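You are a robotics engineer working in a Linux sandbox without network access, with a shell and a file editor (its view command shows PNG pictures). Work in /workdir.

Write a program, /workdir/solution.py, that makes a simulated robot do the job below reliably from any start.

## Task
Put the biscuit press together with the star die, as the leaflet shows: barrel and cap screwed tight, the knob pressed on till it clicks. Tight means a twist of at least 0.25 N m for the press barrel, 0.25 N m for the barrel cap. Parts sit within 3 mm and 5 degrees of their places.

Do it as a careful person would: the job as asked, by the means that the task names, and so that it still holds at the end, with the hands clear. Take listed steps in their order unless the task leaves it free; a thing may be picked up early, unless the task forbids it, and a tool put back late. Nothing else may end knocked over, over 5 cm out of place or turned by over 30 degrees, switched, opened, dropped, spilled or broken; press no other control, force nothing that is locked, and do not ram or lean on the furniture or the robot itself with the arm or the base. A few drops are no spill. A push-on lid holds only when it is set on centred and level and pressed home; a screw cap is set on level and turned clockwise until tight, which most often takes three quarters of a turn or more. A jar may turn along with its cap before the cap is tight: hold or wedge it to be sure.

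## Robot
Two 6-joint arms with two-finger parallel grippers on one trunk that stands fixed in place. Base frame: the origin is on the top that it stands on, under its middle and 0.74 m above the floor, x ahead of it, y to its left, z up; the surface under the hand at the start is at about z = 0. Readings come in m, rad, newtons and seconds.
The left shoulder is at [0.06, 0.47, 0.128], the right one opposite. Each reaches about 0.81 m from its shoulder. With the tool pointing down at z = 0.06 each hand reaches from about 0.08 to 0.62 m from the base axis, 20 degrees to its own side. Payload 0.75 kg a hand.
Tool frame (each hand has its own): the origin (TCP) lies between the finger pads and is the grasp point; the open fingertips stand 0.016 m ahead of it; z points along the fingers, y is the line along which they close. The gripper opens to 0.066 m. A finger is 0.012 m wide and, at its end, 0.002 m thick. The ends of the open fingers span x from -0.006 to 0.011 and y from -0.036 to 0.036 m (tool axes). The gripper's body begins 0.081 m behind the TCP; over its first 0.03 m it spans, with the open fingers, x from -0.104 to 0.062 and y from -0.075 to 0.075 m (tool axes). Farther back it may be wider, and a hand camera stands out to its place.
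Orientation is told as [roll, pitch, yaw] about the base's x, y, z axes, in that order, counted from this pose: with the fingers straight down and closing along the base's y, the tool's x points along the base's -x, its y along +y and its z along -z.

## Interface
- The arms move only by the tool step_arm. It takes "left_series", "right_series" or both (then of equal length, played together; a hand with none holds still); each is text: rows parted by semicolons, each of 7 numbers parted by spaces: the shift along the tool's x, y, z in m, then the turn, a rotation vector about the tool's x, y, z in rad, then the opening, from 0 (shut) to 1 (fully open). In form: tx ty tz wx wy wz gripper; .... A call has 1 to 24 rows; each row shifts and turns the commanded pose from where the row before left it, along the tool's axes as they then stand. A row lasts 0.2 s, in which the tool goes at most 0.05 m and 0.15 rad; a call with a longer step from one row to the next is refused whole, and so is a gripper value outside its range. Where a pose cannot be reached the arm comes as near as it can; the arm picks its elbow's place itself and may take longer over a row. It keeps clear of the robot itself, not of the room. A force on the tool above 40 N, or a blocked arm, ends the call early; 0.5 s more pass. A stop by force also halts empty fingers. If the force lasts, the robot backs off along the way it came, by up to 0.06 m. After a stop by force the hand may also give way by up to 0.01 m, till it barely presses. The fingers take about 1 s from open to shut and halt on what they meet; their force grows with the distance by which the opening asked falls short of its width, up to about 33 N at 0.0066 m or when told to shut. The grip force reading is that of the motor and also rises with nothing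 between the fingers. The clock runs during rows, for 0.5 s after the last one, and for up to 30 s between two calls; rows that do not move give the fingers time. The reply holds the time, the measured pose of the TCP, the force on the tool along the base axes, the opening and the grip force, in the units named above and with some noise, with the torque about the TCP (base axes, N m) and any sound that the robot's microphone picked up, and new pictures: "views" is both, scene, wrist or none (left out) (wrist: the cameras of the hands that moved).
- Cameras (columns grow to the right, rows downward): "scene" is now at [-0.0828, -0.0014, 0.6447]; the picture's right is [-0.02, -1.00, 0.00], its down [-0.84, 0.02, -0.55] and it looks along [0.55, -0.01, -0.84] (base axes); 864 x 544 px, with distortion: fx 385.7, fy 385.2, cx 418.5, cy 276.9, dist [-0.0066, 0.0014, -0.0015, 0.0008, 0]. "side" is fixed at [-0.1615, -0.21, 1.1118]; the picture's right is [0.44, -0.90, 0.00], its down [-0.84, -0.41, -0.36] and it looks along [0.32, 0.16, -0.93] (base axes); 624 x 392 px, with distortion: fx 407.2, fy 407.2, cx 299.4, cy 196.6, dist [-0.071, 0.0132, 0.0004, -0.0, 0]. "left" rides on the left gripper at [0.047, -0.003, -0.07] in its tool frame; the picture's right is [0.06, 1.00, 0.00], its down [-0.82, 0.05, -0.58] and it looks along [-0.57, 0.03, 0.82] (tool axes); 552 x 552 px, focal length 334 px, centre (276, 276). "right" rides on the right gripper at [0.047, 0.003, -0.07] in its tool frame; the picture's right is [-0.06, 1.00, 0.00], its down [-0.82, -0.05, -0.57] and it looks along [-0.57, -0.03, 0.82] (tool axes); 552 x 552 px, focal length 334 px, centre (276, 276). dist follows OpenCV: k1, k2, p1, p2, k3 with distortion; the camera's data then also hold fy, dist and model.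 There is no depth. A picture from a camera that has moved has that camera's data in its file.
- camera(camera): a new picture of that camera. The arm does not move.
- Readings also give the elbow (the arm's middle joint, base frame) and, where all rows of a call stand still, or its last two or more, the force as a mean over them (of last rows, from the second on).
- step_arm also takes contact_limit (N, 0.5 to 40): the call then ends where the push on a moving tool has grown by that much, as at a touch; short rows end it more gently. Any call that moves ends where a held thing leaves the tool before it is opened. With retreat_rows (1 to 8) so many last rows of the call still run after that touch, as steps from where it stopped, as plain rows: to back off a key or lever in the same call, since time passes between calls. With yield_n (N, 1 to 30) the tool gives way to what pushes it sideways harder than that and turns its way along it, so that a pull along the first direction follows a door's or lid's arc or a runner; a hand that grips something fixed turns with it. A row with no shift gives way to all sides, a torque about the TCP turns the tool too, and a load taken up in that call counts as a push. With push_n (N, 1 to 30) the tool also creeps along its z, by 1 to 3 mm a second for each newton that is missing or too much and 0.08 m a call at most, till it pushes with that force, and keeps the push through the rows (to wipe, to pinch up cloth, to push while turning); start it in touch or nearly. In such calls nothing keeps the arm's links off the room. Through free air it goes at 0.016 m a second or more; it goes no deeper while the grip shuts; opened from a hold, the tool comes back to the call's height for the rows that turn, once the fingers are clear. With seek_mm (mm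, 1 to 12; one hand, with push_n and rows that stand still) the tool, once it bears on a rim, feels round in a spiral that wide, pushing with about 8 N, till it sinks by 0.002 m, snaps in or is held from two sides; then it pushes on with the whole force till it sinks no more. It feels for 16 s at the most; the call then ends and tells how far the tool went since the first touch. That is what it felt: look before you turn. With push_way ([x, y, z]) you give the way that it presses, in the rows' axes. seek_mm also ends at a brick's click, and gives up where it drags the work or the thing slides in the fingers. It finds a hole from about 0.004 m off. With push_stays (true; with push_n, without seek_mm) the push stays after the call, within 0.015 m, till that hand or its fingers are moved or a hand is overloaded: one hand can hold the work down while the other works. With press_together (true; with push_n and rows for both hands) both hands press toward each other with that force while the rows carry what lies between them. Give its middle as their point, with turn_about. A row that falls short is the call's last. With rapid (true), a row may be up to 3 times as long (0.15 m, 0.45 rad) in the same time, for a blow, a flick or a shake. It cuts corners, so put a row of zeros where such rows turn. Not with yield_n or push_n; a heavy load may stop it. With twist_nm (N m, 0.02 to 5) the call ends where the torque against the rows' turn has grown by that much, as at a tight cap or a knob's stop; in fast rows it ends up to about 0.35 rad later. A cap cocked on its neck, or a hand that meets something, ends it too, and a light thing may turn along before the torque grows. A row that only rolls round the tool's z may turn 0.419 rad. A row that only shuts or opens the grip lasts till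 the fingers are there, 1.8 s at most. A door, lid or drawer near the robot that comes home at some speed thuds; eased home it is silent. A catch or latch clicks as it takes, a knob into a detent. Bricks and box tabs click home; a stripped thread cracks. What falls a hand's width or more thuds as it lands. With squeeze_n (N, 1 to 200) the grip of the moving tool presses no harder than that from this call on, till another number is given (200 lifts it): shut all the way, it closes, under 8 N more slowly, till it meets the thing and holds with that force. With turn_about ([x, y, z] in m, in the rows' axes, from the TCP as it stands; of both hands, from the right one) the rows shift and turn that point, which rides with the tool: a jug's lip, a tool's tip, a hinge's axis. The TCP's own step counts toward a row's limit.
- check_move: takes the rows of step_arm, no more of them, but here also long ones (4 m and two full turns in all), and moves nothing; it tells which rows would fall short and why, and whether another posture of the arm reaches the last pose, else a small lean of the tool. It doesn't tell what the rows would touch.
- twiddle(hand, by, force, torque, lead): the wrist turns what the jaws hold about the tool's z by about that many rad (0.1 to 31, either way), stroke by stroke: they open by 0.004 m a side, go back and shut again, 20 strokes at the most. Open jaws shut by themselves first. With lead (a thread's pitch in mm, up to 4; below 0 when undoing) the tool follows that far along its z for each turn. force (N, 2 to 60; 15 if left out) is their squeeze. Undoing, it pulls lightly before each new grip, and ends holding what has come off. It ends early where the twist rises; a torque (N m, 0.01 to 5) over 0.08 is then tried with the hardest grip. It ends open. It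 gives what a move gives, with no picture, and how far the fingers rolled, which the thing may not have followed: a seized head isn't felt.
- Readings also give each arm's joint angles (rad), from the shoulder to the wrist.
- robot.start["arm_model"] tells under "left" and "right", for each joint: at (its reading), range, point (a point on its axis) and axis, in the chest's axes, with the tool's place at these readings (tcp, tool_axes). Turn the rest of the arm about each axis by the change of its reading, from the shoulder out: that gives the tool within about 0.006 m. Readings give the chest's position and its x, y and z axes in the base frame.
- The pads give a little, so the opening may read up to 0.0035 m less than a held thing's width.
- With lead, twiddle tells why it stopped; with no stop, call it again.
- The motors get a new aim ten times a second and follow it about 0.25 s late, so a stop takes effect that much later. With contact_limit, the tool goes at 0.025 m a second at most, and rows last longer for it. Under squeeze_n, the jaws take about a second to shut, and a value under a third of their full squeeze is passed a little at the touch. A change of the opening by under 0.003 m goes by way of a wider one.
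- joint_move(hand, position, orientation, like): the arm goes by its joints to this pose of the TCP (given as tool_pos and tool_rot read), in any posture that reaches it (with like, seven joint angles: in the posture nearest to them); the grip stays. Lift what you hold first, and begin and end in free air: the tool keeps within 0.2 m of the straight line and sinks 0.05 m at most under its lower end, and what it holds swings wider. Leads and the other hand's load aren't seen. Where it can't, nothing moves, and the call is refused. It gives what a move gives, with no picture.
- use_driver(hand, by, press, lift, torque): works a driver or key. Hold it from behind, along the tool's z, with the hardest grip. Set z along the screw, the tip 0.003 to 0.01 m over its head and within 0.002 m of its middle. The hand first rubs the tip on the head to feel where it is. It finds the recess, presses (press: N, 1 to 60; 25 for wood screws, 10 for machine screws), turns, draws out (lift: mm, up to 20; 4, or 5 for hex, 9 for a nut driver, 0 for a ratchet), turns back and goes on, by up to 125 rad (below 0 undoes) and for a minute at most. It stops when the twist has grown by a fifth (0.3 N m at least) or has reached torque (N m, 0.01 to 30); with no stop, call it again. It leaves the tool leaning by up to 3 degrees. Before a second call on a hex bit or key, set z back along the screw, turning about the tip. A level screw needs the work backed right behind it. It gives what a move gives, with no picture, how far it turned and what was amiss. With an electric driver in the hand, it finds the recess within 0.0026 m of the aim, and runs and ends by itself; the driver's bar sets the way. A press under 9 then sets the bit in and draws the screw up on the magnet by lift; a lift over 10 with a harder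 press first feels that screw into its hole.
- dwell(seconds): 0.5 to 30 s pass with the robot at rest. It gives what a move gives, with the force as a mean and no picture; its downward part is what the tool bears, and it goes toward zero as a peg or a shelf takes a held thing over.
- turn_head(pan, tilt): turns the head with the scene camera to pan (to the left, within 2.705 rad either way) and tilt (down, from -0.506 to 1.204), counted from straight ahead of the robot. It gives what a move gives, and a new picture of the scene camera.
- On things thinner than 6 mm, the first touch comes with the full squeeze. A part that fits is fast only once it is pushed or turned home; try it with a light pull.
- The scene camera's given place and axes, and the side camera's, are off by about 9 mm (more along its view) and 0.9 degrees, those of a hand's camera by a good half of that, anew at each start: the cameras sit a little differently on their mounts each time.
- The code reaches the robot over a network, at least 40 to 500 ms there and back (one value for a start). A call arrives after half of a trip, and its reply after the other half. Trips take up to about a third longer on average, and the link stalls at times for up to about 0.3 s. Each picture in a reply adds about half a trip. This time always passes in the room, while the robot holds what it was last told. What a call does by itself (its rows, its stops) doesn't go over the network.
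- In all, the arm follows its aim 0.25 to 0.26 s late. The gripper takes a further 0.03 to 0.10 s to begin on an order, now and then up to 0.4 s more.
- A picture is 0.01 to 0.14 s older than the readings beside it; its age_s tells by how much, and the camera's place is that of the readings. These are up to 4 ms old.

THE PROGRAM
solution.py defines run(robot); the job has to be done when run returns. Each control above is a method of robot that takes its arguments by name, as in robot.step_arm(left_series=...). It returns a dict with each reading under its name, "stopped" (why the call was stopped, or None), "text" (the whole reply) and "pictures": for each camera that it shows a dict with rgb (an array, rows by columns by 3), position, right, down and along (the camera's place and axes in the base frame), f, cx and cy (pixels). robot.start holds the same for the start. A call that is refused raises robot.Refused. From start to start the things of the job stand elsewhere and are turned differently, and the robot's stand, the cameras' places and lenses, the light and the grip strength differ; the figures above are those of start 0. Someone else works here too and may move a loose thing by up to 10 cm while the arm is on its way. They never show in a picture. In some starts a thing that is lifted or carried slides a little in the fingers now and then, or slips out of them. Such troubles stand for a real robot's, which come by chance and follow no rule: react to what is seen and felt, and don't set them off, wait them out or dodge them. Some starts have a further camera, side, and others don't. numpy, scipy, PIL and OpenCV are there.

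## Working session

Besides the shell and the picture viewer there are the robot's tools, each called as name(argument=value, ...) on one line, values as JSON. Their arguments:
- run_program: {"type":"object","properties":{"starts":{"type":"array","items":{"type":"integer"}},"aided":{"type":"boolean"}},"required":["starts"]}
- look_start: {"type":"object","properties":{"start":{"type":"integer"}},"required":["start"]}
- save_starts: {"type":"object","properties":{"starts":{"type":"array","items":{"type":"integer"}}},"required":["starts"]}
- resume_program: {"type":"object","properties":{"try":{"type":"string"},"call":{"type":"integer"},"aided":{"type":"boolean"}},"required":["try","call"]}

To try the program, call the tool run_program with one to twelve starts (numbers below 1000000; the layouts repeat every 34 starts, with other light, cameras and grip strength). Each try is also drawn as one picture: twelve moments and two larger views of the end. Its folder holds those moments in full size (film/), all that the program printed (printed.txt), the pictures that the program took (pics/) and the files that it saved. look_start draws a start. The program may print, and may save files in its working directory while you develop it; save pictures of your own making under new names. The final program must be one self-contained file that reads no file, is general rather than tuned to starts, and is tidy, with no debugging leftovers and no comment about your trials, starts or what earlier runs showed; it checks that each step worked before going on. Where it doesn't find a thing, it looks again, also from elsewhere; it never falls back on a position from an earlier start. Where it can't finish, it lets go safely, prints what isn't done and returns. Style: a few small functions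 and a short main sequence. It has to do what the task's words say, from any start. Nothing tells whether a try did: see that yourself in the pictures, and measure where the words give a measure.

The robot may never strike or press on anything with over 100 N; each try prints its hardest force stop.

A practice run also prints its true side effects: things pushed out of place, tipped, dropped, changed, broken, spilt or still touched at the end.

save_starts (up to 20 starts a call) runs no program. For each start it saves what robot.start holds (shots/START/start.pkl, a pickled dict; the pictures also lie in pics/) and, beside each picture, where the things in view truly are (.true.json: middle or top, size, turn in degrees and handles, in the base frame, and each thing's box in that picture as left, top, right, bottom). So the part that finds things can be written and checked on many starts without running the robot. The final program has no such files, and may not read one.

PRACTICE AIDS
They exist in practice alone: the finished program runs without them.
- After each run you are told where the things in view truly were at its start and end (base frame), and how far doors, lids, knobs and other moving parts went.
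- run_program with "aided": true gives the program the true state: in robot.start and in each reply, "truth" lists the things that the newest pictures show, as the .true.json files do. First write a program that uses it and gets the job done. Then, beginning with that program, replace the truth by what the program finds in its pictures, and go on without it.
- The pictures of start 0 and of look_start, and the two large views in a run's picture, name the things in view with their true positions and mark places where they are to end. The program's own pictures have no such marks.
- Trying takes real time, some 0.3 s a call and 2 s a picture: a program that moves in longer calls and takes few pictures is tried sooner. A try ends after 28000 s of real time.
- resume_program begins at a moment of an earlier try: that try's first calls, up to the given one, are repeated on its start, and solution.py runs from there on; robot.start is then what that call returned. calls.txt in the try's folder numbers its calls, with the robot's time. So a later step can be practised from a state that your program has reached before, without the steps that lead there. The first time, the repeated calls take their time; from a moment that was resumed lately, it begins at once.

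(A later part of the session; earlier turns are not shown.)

View /workdir/v/a.png

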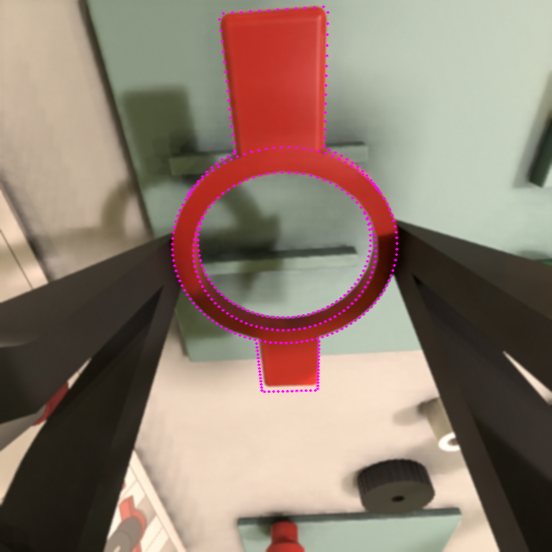

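```bash
cd /workdir && wc -l src/*.py && cat build.sh && ls dev && ls | head -80
```

```text
  162 src/a_geometry.py
  110 src/b_shapes.py
  156 src/c_vision.py
  188 src/d_arm.py
  100 src/e_room.py
  135 src/f_calibrate.py
   77 src/g_survey.py
  157 src/h_bench.py
  129 src/i_plan.py
  173 src/j_moves.py
  236 src/k_steps.py
 1623 total
#!/bin/bash
# build.sh [devtail]  -> solution.py ; dev/sol.py is the importable copy
cd /workdir; cat src/*.py > dev/sol.py; cp dev/sol.py solution.py
if [ -n "$1" ]; then cat dev/hooks.py "$1" >> solution.py; fi
python3 -m pyflakes dev/sol.py 2>/dev/null; python3 -c "import ast;ast.parse(open('/workdir/solution.py').read())"
H.pkl
Hcap.pkl
__pycache__
ba.py
boardfit.py
cal.pkl
cal0.py
ck.py
d1.py
e1.py
e10.py
e11.py
e12.py
e13.py
e14.py
e15.py
e2.py
e3.py
e4.py
e5.py
e6.py
e7.py
e7b.py
e8.py
e9.py
fit0.pkl
fit12.pkl
fit9.pkl
geo.py
grip.py
hooks.py
hooks_old.py
kin.py
m1.txt
m2.txt
mock.py
mock.txt
none.py
o1
o2
off.py
p5.py
p7.py
p8.py
plot.py
prof.py
resume.txt
sol.py
stats.py
sub.py
sum.sh
t1.py
t2.py
t3.py
t4.py
t5.py
t6.py
trv.pkl
build.sh
dev
lay.py
mont.py
pics
runs
shots
solution.py
src
start0
v
```

```bash
cd /workdir && cat src/a_geometry.py src/b_shapes.py
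```

```text
"""Puts the biscuit press together with the star die, in the leaflet's order.

The arms first calibrate themselves on the two boards. Every part is then found by matching its
outline in the pictures, and all moves are checked against a model of what stands on the table.
Lengths are in metres, except in the tables of shapes; poses are 4 x 4 matrices in the base frame.
"""
import contextlib
import functools
import itertools

import cv2
import numpy as np
from scipy.spatial import ConvexHull
from scipy.spatial.transform import Rotation

MM = 0.001
DEG = np.pi / 180
X, Y, Z = np.eye(3)


class Trouble(Exception):
    """A step did not work; the text says what was seen or felt."""


class Refusal(Trouble):
    """The robot did not accept a move."""


class NoRoom(Trouble):
    """No way was found to handle the part of this name."""

    def __init__(self, name):
        super().__init__(f"there is no room to handle the {name}")
        self.name = name


# ---------------------------------------------------------------- poses and kinematics

def turn(vector):
    return cv2.Rodrigues(np.asarray(vector, float))[0]


def turn_vector(rotation):
    return Rotation.from_matrix(rotation).as_rotvec()


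def pose(rotation=np.eye(3), position=(0, 0, 0)):
    result = np.eye(4)
    result[:3, :3], result[:3, 3] = rotation, position
    return result


def shift(vector):
    return pose(position=vector)


def nudge(six):
    """The pose given by a shift and a rotation vector."""
    return pose(turn(six[3:]), six[:3])


def inverse(frame):
    return pose(frame[:3, :3].T, -frame[:3, :3].T @ frame[:3, 3])


def apply(frame, points):
    return np.asarray(points) @ frame[:3, :3].T + frame[:3, 3]


def norm(vectors):
    return np.linalg.norm(vectors, axis=-1)


def unit(vectors):
    return vectors / (norm(vectors)[..., None] + 1e-12)


def heading(angle):
    return np.stack([np.cos(angle), np.sin(angle), 0 * angle], -1)


def corners(*ranges):
    return np.array(list(itertools.product(*ranges)), float)


def level(x, y, yaw, z=0.0):
    return pose(turn(Z * yaw), (x, y, z))


def between(start, end, share):
    """The pose that lies this share of the straight way from start to end."""
    return pose(turn(turn_vector(end[:3, :3] @ start[:3, :3].T) * share) @ start[:3, :3],
                start[:3, 3] + (end[:3, 3] - start[:3, 3]) * share)


def difference(start, end):
    return np.r_[end[:3, 3] - start[:3, 3], turn_vector(end[:3, :3] @ start[:3, :3].T)]


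def lean(frame):
    """The angle between a part's axis and the vertical."""
    return np.arccos(np.clip(frame[2, 2], -1, 1))


DOWN = np.diag([-1.0, 1.0, -1.0])
SHOULDER = {"left": np.array([0.06, 0.47, 0.1283]), "right": np.array([0.06, -0.47, 0.1283])}
JOINT_SIGNS = {"left": np.array([-1, 1, 1, -1, 1, -1]), "right": np.ones(6)}
JOINT_AXES = np.array([Z, Y, Y, Z, Y, Z])
JOINT_STEPS = np.array([[0, 0, 0], [0, 0, 0], [0.05955, 0, 0.3], [0, 0, 0.2], [0, 0, 0.1], [0, 0, 0.2]])
JOINT_LOW = np.array([-2.0, -1.5, 0.45, -2.9, -1.7, -2.93])
JOINT_HIGH = np.array([2.0, 1.17, 2.95, 2.9, 2.12, 2.93])
STRAIGHT_WRIST = 0.25


def nearer_shoulder(frame):
    return SHOULDER["left" if frame[1, 3] > 0 else "right"]


def tool_rotation(azimuth, tilt=0.0):
    """Fingers down, closing across the azimuth, and tilted to point toward it."""
    return turn(Z * azimuth) @ turn(-Y * tilt) @ DOWN


def link_frames(hand, joints):
    """The frames after each joint; the last one is the tool's."""
    frames = [shift(SHOULDER[hand])]
    for axis, step, angle in zip(JOINT_AXES, JOINT_STEPS, joints):
        frames.append(frames[-1] @ pose(turn(axis * angle), step))
    return frames[1:]


def tool_pose(hand, joints):
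    return link_frames(hand, joints)[-1]


def joints_for(hand, tool, near=np.zeros(6)):
    """The elbow-up joint angles for a tool pose, with the wrist's rolls nearest to given ones."""
    wrist = tool[:3, 3] - tool[:3, 2] * JOINT_STEPS[5, 2] - SHOULDER[hand]
    upper, fore = norm(JOINT_STEPS[2]), JOINT_STEPS[3:5, 2].sum()
    crank = np.arctan2(*JOINT_STEPS[2, ::2])
    bend = np.arccos(np.clip((wrist @ wrist - upper ** 2 - fore ** 2) / (2 * upper * fore), -1, 1))
    waist = np.arctan2(wrist[1], wrist[0])
    pitch = np.arctan2(norm(wrist[:2]), wrist[2]) - np.arctan2(fore * np.sin(bend), upper + fore * np.cos(bend))
    rest = (turn(Z * waist) @ turn(Y * (pitch + bend))).T @ tool[:3, :3]
    roll = np.arctan2(rest[1, 2], rest[0, 2])
    roll -= np.pi * np.round((roll - near[3]) / np.pi)
    rest = turn(-Z * roll) @ rest
    spin = np.arctan2(rest[1, 0], rest[1, 1])
    spin -= 2 * np.pi * np.round((spin - near[5]) / (2 * np.pi))
    return np.array([waist, pitch - crank, bend + crank, roll, np.arctan2(rest[0, 2], rest[2, 2]), spin])


def usable(joints):
    """Whether the joints are in their ranges and the wrist is bent enough for its two rolls to be told apart."""
    return bool(np.all(joints > JOINT_LOW) and np.all(joints < JOINT_HIGH) and abs(joints[4]) > STRAIGHT_WRIST)


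def slopes(function, x, step=1e-5):
    """A function's value at x and its derivatives there."""
    value = function(x)
    return value, np.stack([(function(x + step * way) - value) / step for way in np.eye(len(x))], -1)


# ---------------------------------------------------------------- shapes

class Shape:
    """A turned part, given by a closed (radius, height) profile in mm and the straight edges of any flat wings.

    tilts are the angles of its axis, in degrees, at which it may come to lie.
    """

    def __init__(self, colour, profile, tilts=(), lines=()):
        self.colour, self.tilts = colour, tilts
        self.corners = np.array(profile, float).reshape(-1, 2) * MM
        self.sides = np.roll(self.corners, -1, 0) - self.corners
        self.before = np.roll(self.sides, 1, 0)
        self.lines = np.array(lines, float).reshape(-1, 2, 3) * MM
        self.hull = np.vstack([r * heading(np.arange(16) * np.pi / 8) + z * Z for r, z in self.corners]
                              + [*self.lines, *self.lines * [1, 1, 0]])
        self.middle = Z * self.hull[:, 2].max() / 2

    def resting(self, rotation):
        """The pose in which the part, turned this way, rests on the origin."""
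        return pose(rotation, -rotation @ self.middle * [1, 1, 0] - Z * (self.hull @ rotation[2]).min())

    def hides(self, points, eye):
        """Which points (in the part's frame) the part itself hides from the eye."""
        ray = unit(eye - points)[:, None]
        start = points[:, None] + ray * 0.3 * MM
        (r, z), (dr, dz) = self.corners.T, self.sides.T
        a = dz * r + dr * (start[..., 2] - z)
        b = dr * ray[..., 2]
        qa = dz ** 2 * (ray[..., :2] ** 2).sum(-1) - b ** 2 + 1e-18
        qb = dz ** 2 * (ray * start)[..., :2].sum(-1) - a * b
        qc = dz ** 2 * (start[..., :2] ** 2).sum(-1) - a ** 2
        gap = qb ** 2 - qa * qc + np.where(dz == 0, 1e-9 * qb ** 2, -(qa * 0.4 * MM) ** 2)
        hidden = np.zeros(len(points), bool)
        for sign in (1, -1):
            reach = (-qb + sign * np.sqrt(np.maximum(gap, 0))) / qa
            hit = start + ray * reach[..., None]
            along = ((norm(hit[..., :2]) - r) * dr + (hit[..., 2] - z) * dz) / (dr ** 2 + dz ** 2)
            hidden |= ((gap >= 0) & (reach > 0) & (along > 0) & (along < 1)).any(1)
        if len(self.lines) and len(self.corners):
            wing = self.lines.max((0, 1))
            reach = (wing[2] - start[:, 0, 2]) / ray[:, 0, 2]
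            hit = abs(start[:, 0] + ray[:, 0] * reach[:, None])[:, :2]
            hidden |= (reach > 0) & (hit < wing[:2] - 0.3 * MM).all(1) & (norm(hit) > r.max())
        return hidden

    def edges(self, eye, spacing):
        """Points on the edges that show from the eye, and the edges' directions, in the part's frame."""
        points, ways = [], []
        away, azimuth = norm(eye[:2]), np.arctan2(eye[1], eye[0])

        def straight(a, b):
            count = int(norm(b - a) / spacing + 0.5)
            points.append(a + np.outer((np.arange(count) + 0.5) / max(count, 1), b - a))
            ways.append(np.tile(unit(b - a), (count, 1)))

        for (r, z), side, before in zip(self.corners, self.sides, self.before):
            if r > 0 and before[0] * side[1] > before[1] * side[0]:
                angle = np.linspace(0, 2 * np.pi, max(10, int(2 * np.pi * r / spacing)), endpoint=False)
                facing = [s[1] * (away * np.cos(angle) - r) - s[0] * (eye[2] - z) > 0 for s in (side, before)]
                sharp = unit(side) @ unit(before) < 0.65
                angle = azimuth + angle[(facing[0] != facing[1]) | (sharp & facing[0])]
                points.append(r * heading(angle) + z * Z)
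                ways.append(heading(angle + np.pi / 2))
            touch = r + side[0] * (eye[2] - z) / side[1] if side[1] > 0 else np.inf
            for sign in (1, -1) if abs(touch) < away else ():
                out = heading(azimuth + sign * np.arccos(touch / away))
                straight(r * out + z * Z, (r + side[0]) * out + (z + side[1]) * Z)
        for a, b in self.lines:
            straight(a, b)
        points, ways = np.vstack(points), np.vstack(ways)
        seen = ~self.hides(points, eye)
        return points[seen], ways[seen]

    def skin(self, spacing):
        """Points spread over the part's surface."""
        rings = list(self.lines)
        for corner, side in zip(self.corners, self.sides):
            count = int(norm(side) / spacing) + 1
            for r, z in corner + np.outer((np.arange(count) + 0.5) / count, side):
                rings.append(r * heading(np.arange(0, 2 * np.pi - 1e-6, spacing / (r + 1e-6))) + z * Z)
        return np.vstack(rings)


def tube(inner, outer, height):
    return [(inner, 0), (outer, 0), (outer, height), (inner, height)]


def chain(*points):
    return list(zip(points, points[1:]))


WINGS = [line for s in (1, -1) for line in chain((10, 29 * s, 6), (10, 54 * s, 6), (-10, 54 * s, 6), (-10, 29 * s, 6))]
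SHAPES = {
    "ring": Shape("red", [(18.75, 0), (28.1, 0), (28.1, 18), (24.5, 18), (24.5, 4), (18.75, 4)], (12,)),
    "die": Shape("yellow", tube(0, 23.7, 4.5), (15,)),
    "barrel": Shape("plain", [(21.9, 0), (23.3, 0), (23.9, 0.8), (23.9, 92), (27.4, 92), (27.4, 95), (23.9, 95),
                              (23.9, 109.2), (23.2, 110), (21.9, 110)], (88,)),
    "plunger": Shape("plain", [(0, 0), (20.4, 0), (20.4, 12.5), (4.45, 12.5), (4.45, 153), (2.9, 155), (0, 155)],
                     (95,)),
    "grip": Shape("red", tube(24.5, 30, 6), (0,), WINGS),
    "cap": Shape("black", [(24.5, 0), (27.7, 0), (27.7, 16), (5.1, 16), (5.1, 12), (24.5, 12)], (12,)),
    "sleeve": Shape("plain", tube(4.9, 10.1, 24), (90,)),
    "knob": Shape("red", [(4.5, 0), (11, 0), (11, 14), (15, 15.5), (16.7, 18.3), (16.7, 25), (15.4, 27.8), (13, 29),
                          (0, 29), (0, 12), (4.5, 12)], (74,)),
    "flower die": Shape("green", tube(0, 23.7, 4.5)),
    "ribbon die": Shape("blue", tube(0, 23.7, 4.5)),
}
LEAFLET = Shape("plain", [], lines=chain((0, 210, 5), (150, 210, 265), (150, -210, 265), (0, -210, 5), (0, 210, 5)))
```

```bash
cd /workdir && cat src/j_moves.py
```

```text
# ---------------------------------------------------------------- picking, placing and turning

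HELD = np.array([0.0015, 0.0006, 0.0015, 0.01, 0.03, 0.01])
LOOSE = np.array([0.003, 0.003, 0.001, 0.02, 0.02, 0.02])
STANDING = np.array([0.002, 0.002, 0.001, 0.004, 0.004, 0.02])


def measure_load(arm, view):
    """Finds anew how the load sits in the fingers."""
    place, share = locate(SHAPES[arm.gripped], [view], arm.tool @ arm.held, HELD, arm.tool)
    if share < FOUND - 0.1:
        raise Trouble(f"the {arm.gripped} is not seen in the hand")
    arm.load = arm.carried(inverse(arm.tool) @ place @ inverse(arm.held))


def inspect(bench, arm, name, tool):
    """Pictures of a part from two places near this tool pose from which much of it shows."""
    room, view, options, views = bench.room(arm), arm.view(bench.robot.start["pictures"][arm.hand]), [], []
    for offset in corners(*[np.arange(-3, 4) * 0.03] * 2, (0.02, 0.05)):
        joints = room.posture(shift(offset) @ tool, arm.solve(tool))
        if joints is not None and room.clearance(joints) > 0.01:
            view.camera, view.screens = arm.camera(joints), screens(bench.parts, arm.carried(shift(offset) @ tool))
            shown = view.shows(view.outline(SHAPES[name], bench.parts[name], 4)[1]).sum()
            options.append((-shown * (1 - 3 * norm(offset)), offset, joints))
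    best, joints = cheapest(options, name)
    others = [option for option in options if norm(option[1] - best) > 0.055] or options
    for joints in (cheapest(others, name)[1], joints):
        bench.room(arm).travel(joints)
        views.append(arm.look())
        if arm.load:
            measure_load(arm, views[-1])
        views[-1].carried = arm.carried(arm.tool)
    return views


def come_over(bench, arm, tool):
    room = bench.room(arm)
    room.travel(room.posture(shift(Z * 0.015) @ tool, arm.solve(tool)))
    arm.hover(tool)


def clasp(arm, name, width):
    arm.grip(0)
    if not -6 * MM < arm.reading("width") - width < 3 * MM:
        raise Trouble(f"the fingers did not close on the {name}")


def take_hold(bench, arm, name, grasp, width):
    way = way_in(bench.parts[name] @ grasp)
    arm.grip(FULL_OPENING)
    views = inspect(bench, arm, name, shift(-way * APPROACH) @ bench.parts[name] @ grasp)
    tool = bench.sight(name, views, STANDING if name in bench.press else LOOSE) @ grasp
    arm.grip(width + PLAY)
    come_over(bench, arm, shift(-way * APPROACH) @ tool)
    if arm.creep(tool, Z * 0.01, way) > 4 * MM:
        raise Trouble(f"the fingers met something on their way to the {name}")
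    clasp(arm, name, width)


def lift(bench, arm, name):
    """Lifts the gripped part clear; one that belongs to the press takes the others along."""
    names, way = [name] + bench.press * (name in bench.press), -way_in(arm.tool) * 0.05
    if name not in bench.press and bench.over_press(name):
        way = Z * (bench.press_top() - bench.parts[name][2, 3] + 0.04)
    else:
        bench.origins[name] = bench.parts[name]
    arm.load = {part: inverse(arm.tool) @ bench.parts.pop(part) for part in dict.fromkeys(names)}
    arm.line(shift(way) @ arm.tool)
    measure_load(arm, arm.look())


def fetch(bench, name, goals, rise):
    """Picks a part up so that it can be brought to one of the goals; returns the arm."""
    if name not in bench.parts:
        raise Trouble(f"the {name} is not to be seen")
    arm, grasp, width = plan_grasp(bench, name, goals, rise)
    take_hold(bench, arm, name, grasp, width)
    lift(bench, arm, name)
    return arm


def poise(bench, arm, goal):
    """Brings the load to this pose in the air, and again if it is seen to have slid."""
    for _ in range(3):
        come_over(bench, arm, goal @ inverse(arm.held))
        measure_load(arm, arm.look())
        if lean(inverse(goal) @ arm.tool @ arm.held) < 1.5 * DEG:
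            break


def lower(arm, goal, height):
    """Lowers the load along the goal's axis to this height; returns how far it stays above."""
    goal = shift(Z * (height - goal[2, 3])) @ goal
    return arm.creep(goal @ inverse(arm.held), arm.held[:3, 3])


def let_go(bench, arm, rise=APPROACH):
    arm.ease()
    bench.parts.update(arm.carried(arm.tool))
    arm.load = {}
    arm.grip(arm.reading("width") + PLAY)
    arm.line(shift(-way_in(arm.tool) * rise) @ arm.tool)


def set_down(bench, arm, goals):
    goal = plan_put(bench, arm, goals, APPROACH)
    poise(bench, arm, shift(Z * 0.025) @ goal)
    if lower(arm, goal, goal[2, 3] - 1.5 * MM) > 6 * MM:
        raise Trouble(f"the {arm.gripped} met something on its way down")
    let_go(bench, arm)


def move(bench, name, goals):
    arm = fetch(bench, name, goals, APPROACH)
    set_down(bench, arm, goals)
    bench.sight(name, inspect(bench, arm, name, arm.tool), LOOSE)
    bench.park()


def stand_up(bench, name):
    """Stands a lying part up in the open; one that lies too cramped for that is first laid down there."""
    spots = parking_spots(bench, name)
    try:
        plan_grasp(bench, name, spots, APPROACH)
    except NoRoom:
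        move(bench, name, [lying_on(spot, name) for spot in spots])
    move(bench, name, parking_spots(bench, name))


@contextlib.contextmanager
def beside(bench, helper, name, grasp):
    """Puts the open fingers round a part from the side, and takes them away again afterwards."""
    room, back, place = bench.room(helper), grasp @ shift(-Z * BACK), bench.everything()[name]
    helper.grip(FULL_OPENING)
    room.travel(room.posture(shift(place[:3, 3] + Z * 0.035) @ back))
    helper.line(shift(place[:3, 3] + Z * 0.008) @ back, 0.3)
    view = helper.look()
    view.screens = screens(bench.everything())
    place = bench.everything()[name]
    place, share = locate(SHAPES[name], [view], place, STANDING * [1, 1, 2, 2, 2, 1], shift(place[:3, 3]))
    if share < FOUND:
        raise Trouble(f"the {name} is not where the other hand should hold it")
    tool = shift(place[:3, 3]) @ grasp
    try:
        if helper.creep(tool, Z * 0.005, tool[:3, 2], 3 * MM) > 5 * MM:
            raise Trouble(f"the fingers met something on their way to the {name}")
        yield
    finally:
        helper.grip(FULL_OPENING)
        helper.line(shift(Z * 0.005) @ helper.tool @ shift(-Z * BACK))


def roll(arm, step, end, **options):
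    return arm.play([[0, 0, step * 0.4 * MM * (step > 0), 0, 0, step]] * round((end - arm.joints[5]) / step), **options)


def stroke(arm):
    """Turns what the hand holds clockwise as far as the wrist goes; returns whether it has come tight."""
    def twist():
        return arm.reading("wrist_torque")[2]

    free = []
    while arm.joints[5] < STROKE[1] - 0.1:
        stopped = roll(arm, 0.06, min(arm.joints[5] + (1.4 if free else 0.3), STROKE[1]), twist_nm=0.2, may_stop=True)
        friction = np.clip(np.median(free or [0.1]), 0.06, 0.18)
        for _ in range(10 if stopped or twist() > friction + 0.15 else 0):
            if twist() > friction + 0.34:
                return True
            roll(arm, 0.03, arm.joints[5] + 0.03)
        free.append(twist())
    return False
```

```bash
cd /workdir && cat src/k_steps.py
```

```text
# ---------------------------------------------------------------- the leaflet's steps

SEATS = {"ring": 0, "die": 4, "barrel": 8.5, "plunger": 8.5, "grip": 103.5, "cap": 109.5, "sleeve": 125.5, "knob": 152.5}
FITTING = {  # the part that it is aimed at, the one that it is checked against, its heights once entered and when let go
    "die": ("ring", "ring", 21, 21), "barrel": ("ring", "ring", 15, 15), "plunger": ("barrel", "barrel", 110, 8.5),
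    "grip": ("barrel", "barrel", 113, 103.5), "cap": ("plunger", None, 145, 115.5),
    "sleeve": ("plunger", "cap", 156, 125.5), "knob": ("plunger", "cap", 158, 152.5)}
ROD = np.array([0.002, 0.002, 0.0005, 0.012, 0.012, 0.02])
SEATED = np.array([0.0007, 0.0007, 0.002, 0.02, 0.02, 0.05])
MOVABLE = ["ring", "barrel", "plunger", "cap", "sleeve", "knob"]


def on_press(bench, height):
    return shift(bench.parts["ring"][:3, 3] + Z * height * MM)


def sits(bench, name, height):
    """Whether the pictures show a part on the press, centred, level and at this height."""
    base, top = FITTING[name][1], top_of(name, on_press(bench, height))
    arm = min(bench.arms, key=lambda arm: norm(arm.tool[:3, 3] - top))
    way = top - SHOULDER[arm.hand]
    views = inspect(bench, arm, name, pose(tool_rotation(np.arctan2(way[1], way[0])), top + Z * APPROACH))
    expected = shift(bench.sight(base or name, views, STANDING)[:3, 3])
    expected[2, 3] = expected[2, 3] + (height - SEATS[base]) * MM if base else on_press(bench, height)[2, 3]
    bench.parts[name] = pose(bench.parts[name][:3, :3], expected[:3, 3])
    place = bench.sight(name, views, SEATED)
    miss = top_of(name, place) - top_of(name, expected)
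    return norm(miss[:2]) < (5 if name == "plunger" else 3) * MM and -5 * MM < miss[2] < 1.8 * MM and lean(place) < 4 * DEG


def confirm(bench, name, height):
    if not sits(bench, name, height):
        raise Trouble(f"the {name} does not sit where it should")


def enter(bench, arm, name, rise, offset):
    """Aims the load at the press and lowers it till it has entered; returns its goal there, or None."""
    target, _, entered, last = FITTING[name]
    goal = plan_put(bench, arm, [on_press(bench, last)], rise + 0.02)
    views = inspect(bench, arm, target, shift(Z * rise) @ goal @ inverse(arm.held))
    if name == "cap":
        bench.sight("barrel", views, STANDING)
    goal[:2, 3] = (top_of(target, bench.sight(target, views, ROD if target == "plunger" else STANDING)) + offset)[:2]
    poise(bench, arm, shift(Z * rise) @ goal)
    height = on_press(bench, entered)[2, 3]
    if lower(arm, goal, height - MM) > 2.5 * MM and target != "plunger" and name != "die":
        arm.seek()
    if (arm.tool @ arm.held)[2, 3] < height + (4 if name == "die" else 1.5) * MM:
        return goal
    arm.line(shift(Z * (goal[2, 3] + rise + 0.01 - (arm.tool @ arm.held)[2, 3])) @ arm.tool, 0.3)
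    return None


def push_home(bench, arm, name, goal):
    """Takes a part that has entered down to where it is let go."""
    goal[:2, 3], arm.heard = (bench.parts["barrel"] if name == "cap" else arm.tool @ arm.held)[:2, 3], ""
    if lower(arm, goal, goal[2, 3] - MM) > 2.5 * MM and name == "cap":
        arm.seek()
    for force in (8, 16, 24) if name == "knob" else ():
        if not arm.heard:
            arm.play([np.zeros(6)] * 10, push_n=force, push_way=(-arm.tool[2, :3]).tolist())


def put_on(bench, name, resting):
    """Fetches a part and leaves it on the press, where it is to rest at this height."""
    _, _, entered, last = FITTING[name]
    seat = on_press(bench, last)
    rise = max(bench.press_top() - seat[2, 3], 0) + 0.018
    if name in ("sleeve", "knob") and lean(bench.parts.get(name, seat)) > 3 * FALLEN:
        stand_up(bench, name)
    arm = fetch(bench, name, [seat], rise + 0.03)
    for offset in (0 * Z, 0 * Z, *heading(np.radians([0, 120, 240])) * 1.5 * MM):
        goal = enter(bench, arm, name, rise, offset)
        if goal is not None:
            break
    else:
        raise Trouble(f"the {name} does not go onto the press")
    if entered > last:
        push_home(bench, arm, name, goal)
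    let_go(bench, arm)
    bench.parts[name] = pose(goal[:3, :3], on_press(bench, resting)[:3, 3])


def mount(bench, name):
    resting = SEATS[name] if name == "die" else FITTING[name][3]
    if not (bench.over_press(name) and sits(bench, name, resting)):
        put_on(bench, name, resting)
        confirm(bench, name, resting)
    bench.press.append(name)
    bench.record(name, bench.parts[name])


def place_ring(bench):
    """Stands the ring where both hands can work on it, after making room there."""
    site = choose_site(bench)
    for name in MOVABLE[1:]:
        if name in bench.parts and spacing(site[None], name, bench.parts[name])[0] < 0.065:
            move(bench, name, parking_spots(bench, name))
    if "ring" not in bench.parts or norm(bench.parts["ring"][:3, 3] - site) > 0.01:
        move(bench, "ring", [shift(site)])
    if lean(bench.parts["ring"]) > 3 * DEG:
        raise Trouble("the ring does not stand level")
    bench.parts["ring"], bench.press = shift([*bench.parts["ring"][:2, 3], site[2]]), ["ring"]


def tighten_barrel(bench):
    """One hand lifts the press and turns the barrel; the other holds the ring during each stroke."""
    moves = [shift(offset) for offset in corners((-0.03, 0, 0.04), (-0.04, 0, 0.04), [0.08])]
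    worker, helper, aloft, side = plan_turning(bench, "barrel", moves, (11, 8, 80))
    take_hold(bench, worker, "barrel", turning_hold(worker, "barrel", bench.parts["barrel"]), 54 * MM)
    roll(worker, 0.12, STROKE[1], push_n=5, twist_nm=0.2, may_stop=True)
    worker.ease()
    goal = aloft @ bench.parts["barrel"]
    lift(bench, worker, "barrel")
    come_over(bench, worker, goal @ inverse(worker.held))
    roll(worker, -0.2, STROKE[0])
    with beside(bench, helper, "ring", side):
        goal = worker.tool
        for _ in range(6):
            clasp(helper, "ring", 56 * MM)
            if stroke(worker):
                break
            helper.grip(FULL_OPENING)
            roll(worker, -0.2, STROKE[0])
            goal = shift(-Z * MM) @ goal
            worker.creep(pose(worker.tool[:3, :3], goal[:3, 3]))
        else:
            raise Trouble("the barrel does not come tight")
    bench.room(helper).travel(helper.home)
    for name in ("ring", "die"):
        worker.load[name] = worker.held @ shift(Z * (SEATS[name] - SEATS["barrel"]) * MM)
    set_down(bench, worker, [shift(choose_site(bench) + Z * SEATS["barrel"] * MM)])
    confirm(bench, "barrel", SEATS["barrel"])


def tighten_cap(bench):
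    """One hand holds the barrel; the other turns the cap and takes a new hold for each stroke."""
    worker, helper, _, side = plan_turning(bench, "cap", [np.eye(4)], (71.5, 4, 82))
    with beside(bench, helper, "barrel", shift(-Z * SEATS["barrel"] * MM) @ side):
        clasp(helper, "barrel", 47 * MM)
        for _ in range(6):
            take_hold(bench, worker, "cap", turning_hold(worker, "cap", bench.parts["cap"]), 55 * MM)
            worker.ease()
            tight = stroke(worker)
            let_go(bench, worker)
            if tight:
                break
        else:
            raise Trouble("the cap does not come tight")
    for arm in (worker, helper):
        bench.room(arm).travel(arm.home)
    confirm(bench, "cap", SEATS["cap"])


def put_aside(bench, arm):
    """Sets the load down in the open, or else where it was taken from."""
    name = arm.gripped
    if name in bench.press:
        return set_down(bench, arm, [shift(choose_site(bench) + Z * norm((arm.held - arm.load["ring"])[:3, 3]))])
    if name in MOVABLE or name not in bench.origins:
        with contextlib.suppress(NoRoom):
            return set_down(bench, arm, parking_spots(bench, name))
    return set_down(bench, arm, [bench.origins[name]])


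def free_hands(bench):
    """Sets down what is still carried, and opens any hand that is left shut or close to something."""
    for arm in bench.arms:
        if arm.load and arm.reading("width") > 3 * MM:
            put_aside(bench, arm)
        elif arm.opening == 0 or bench.room(arm).gaps(arm.joints).min() < 0.01:
            let_go(bench, arm)


def right_press(bench):
    """Stands the press up again if it has fallen over with nothing loose on it."""
    if bench.press and lean(bench.parts["ring"]) > FALLEN:
        if bench.press[-1] != "barrel":
            raise Trouble("the press has fallen over")
        move(bench, "barrel", [shift(choose_site(bench) + Z * bench.height("barrel"))])


def make_room(bench, name):
    """Moves aside the loose part that is nearest to this one."""
    place = bench.parts[name][:3, 3] if name in bench.parts else on_press(bench, 0)[:3, 3]
    loose = [other for other in MOVABLE if other in bench.parts and other not in bench.press + [name]]
    if loose:
        other = min(loose, key=lambda other: spacing(place[None], other, bench.parts[other])[0])
        move(bench, other, parking_spots(bench, other))


def get_ready(bench, mishap):
    """Frees the hands, looks round, and puts right what a mishap has left."""
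    free_hands(bench)
    bench.survey()
    if isinstance(mishap, NoRoom):
        make_room(bench, mishap.name)
    right_press(bench)


def attempt(bench, step, *arguments):
    """Does a step, and begins it anew after a mishap."""
    mishap = None
    for _ in range(5):
        try:
            if bench.fixtures:
                get_ready(bench, mishap)
            return step(bench, *arguments)
        except Trouble as trouble:
            print(f"Mishap: {trouble}.")
            mishap = trouble
    raise mishap


STEPS = [("find the things", Bench.set_up), ("stand the ring", place_ring), ("lay the star die in", mount, "die"),
         ("set the barrel in", mount, "barrel"), ("screw the barrel tight", tighten_barrel),
         ("put the plunger in", mount, "plunger"), ("put the finger grip on", mount, "grip"),
         ("set the cap on", mount, "cap"), ("screw the cap tight", tighten_cap),
         ("put the sleeve on", mount, "sleeve"), ("press the knob on", mount, "knob")]


def run(robot):
    bench, left = Bench(robot), list(STEPS)
    try:
        while left:
            attempt(bench, *left[0][1:])
            del left[0]
        print("The press is put together.")
    except Trouble as trouble:
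        print(f"Stopped: {trouble}. Not done: {', '.join(step[0] for step in left)}.")
    with contextlib.suppress(Trouble):
        if bench.fixtures:
            free_hands(bench)
            bench.park()
```

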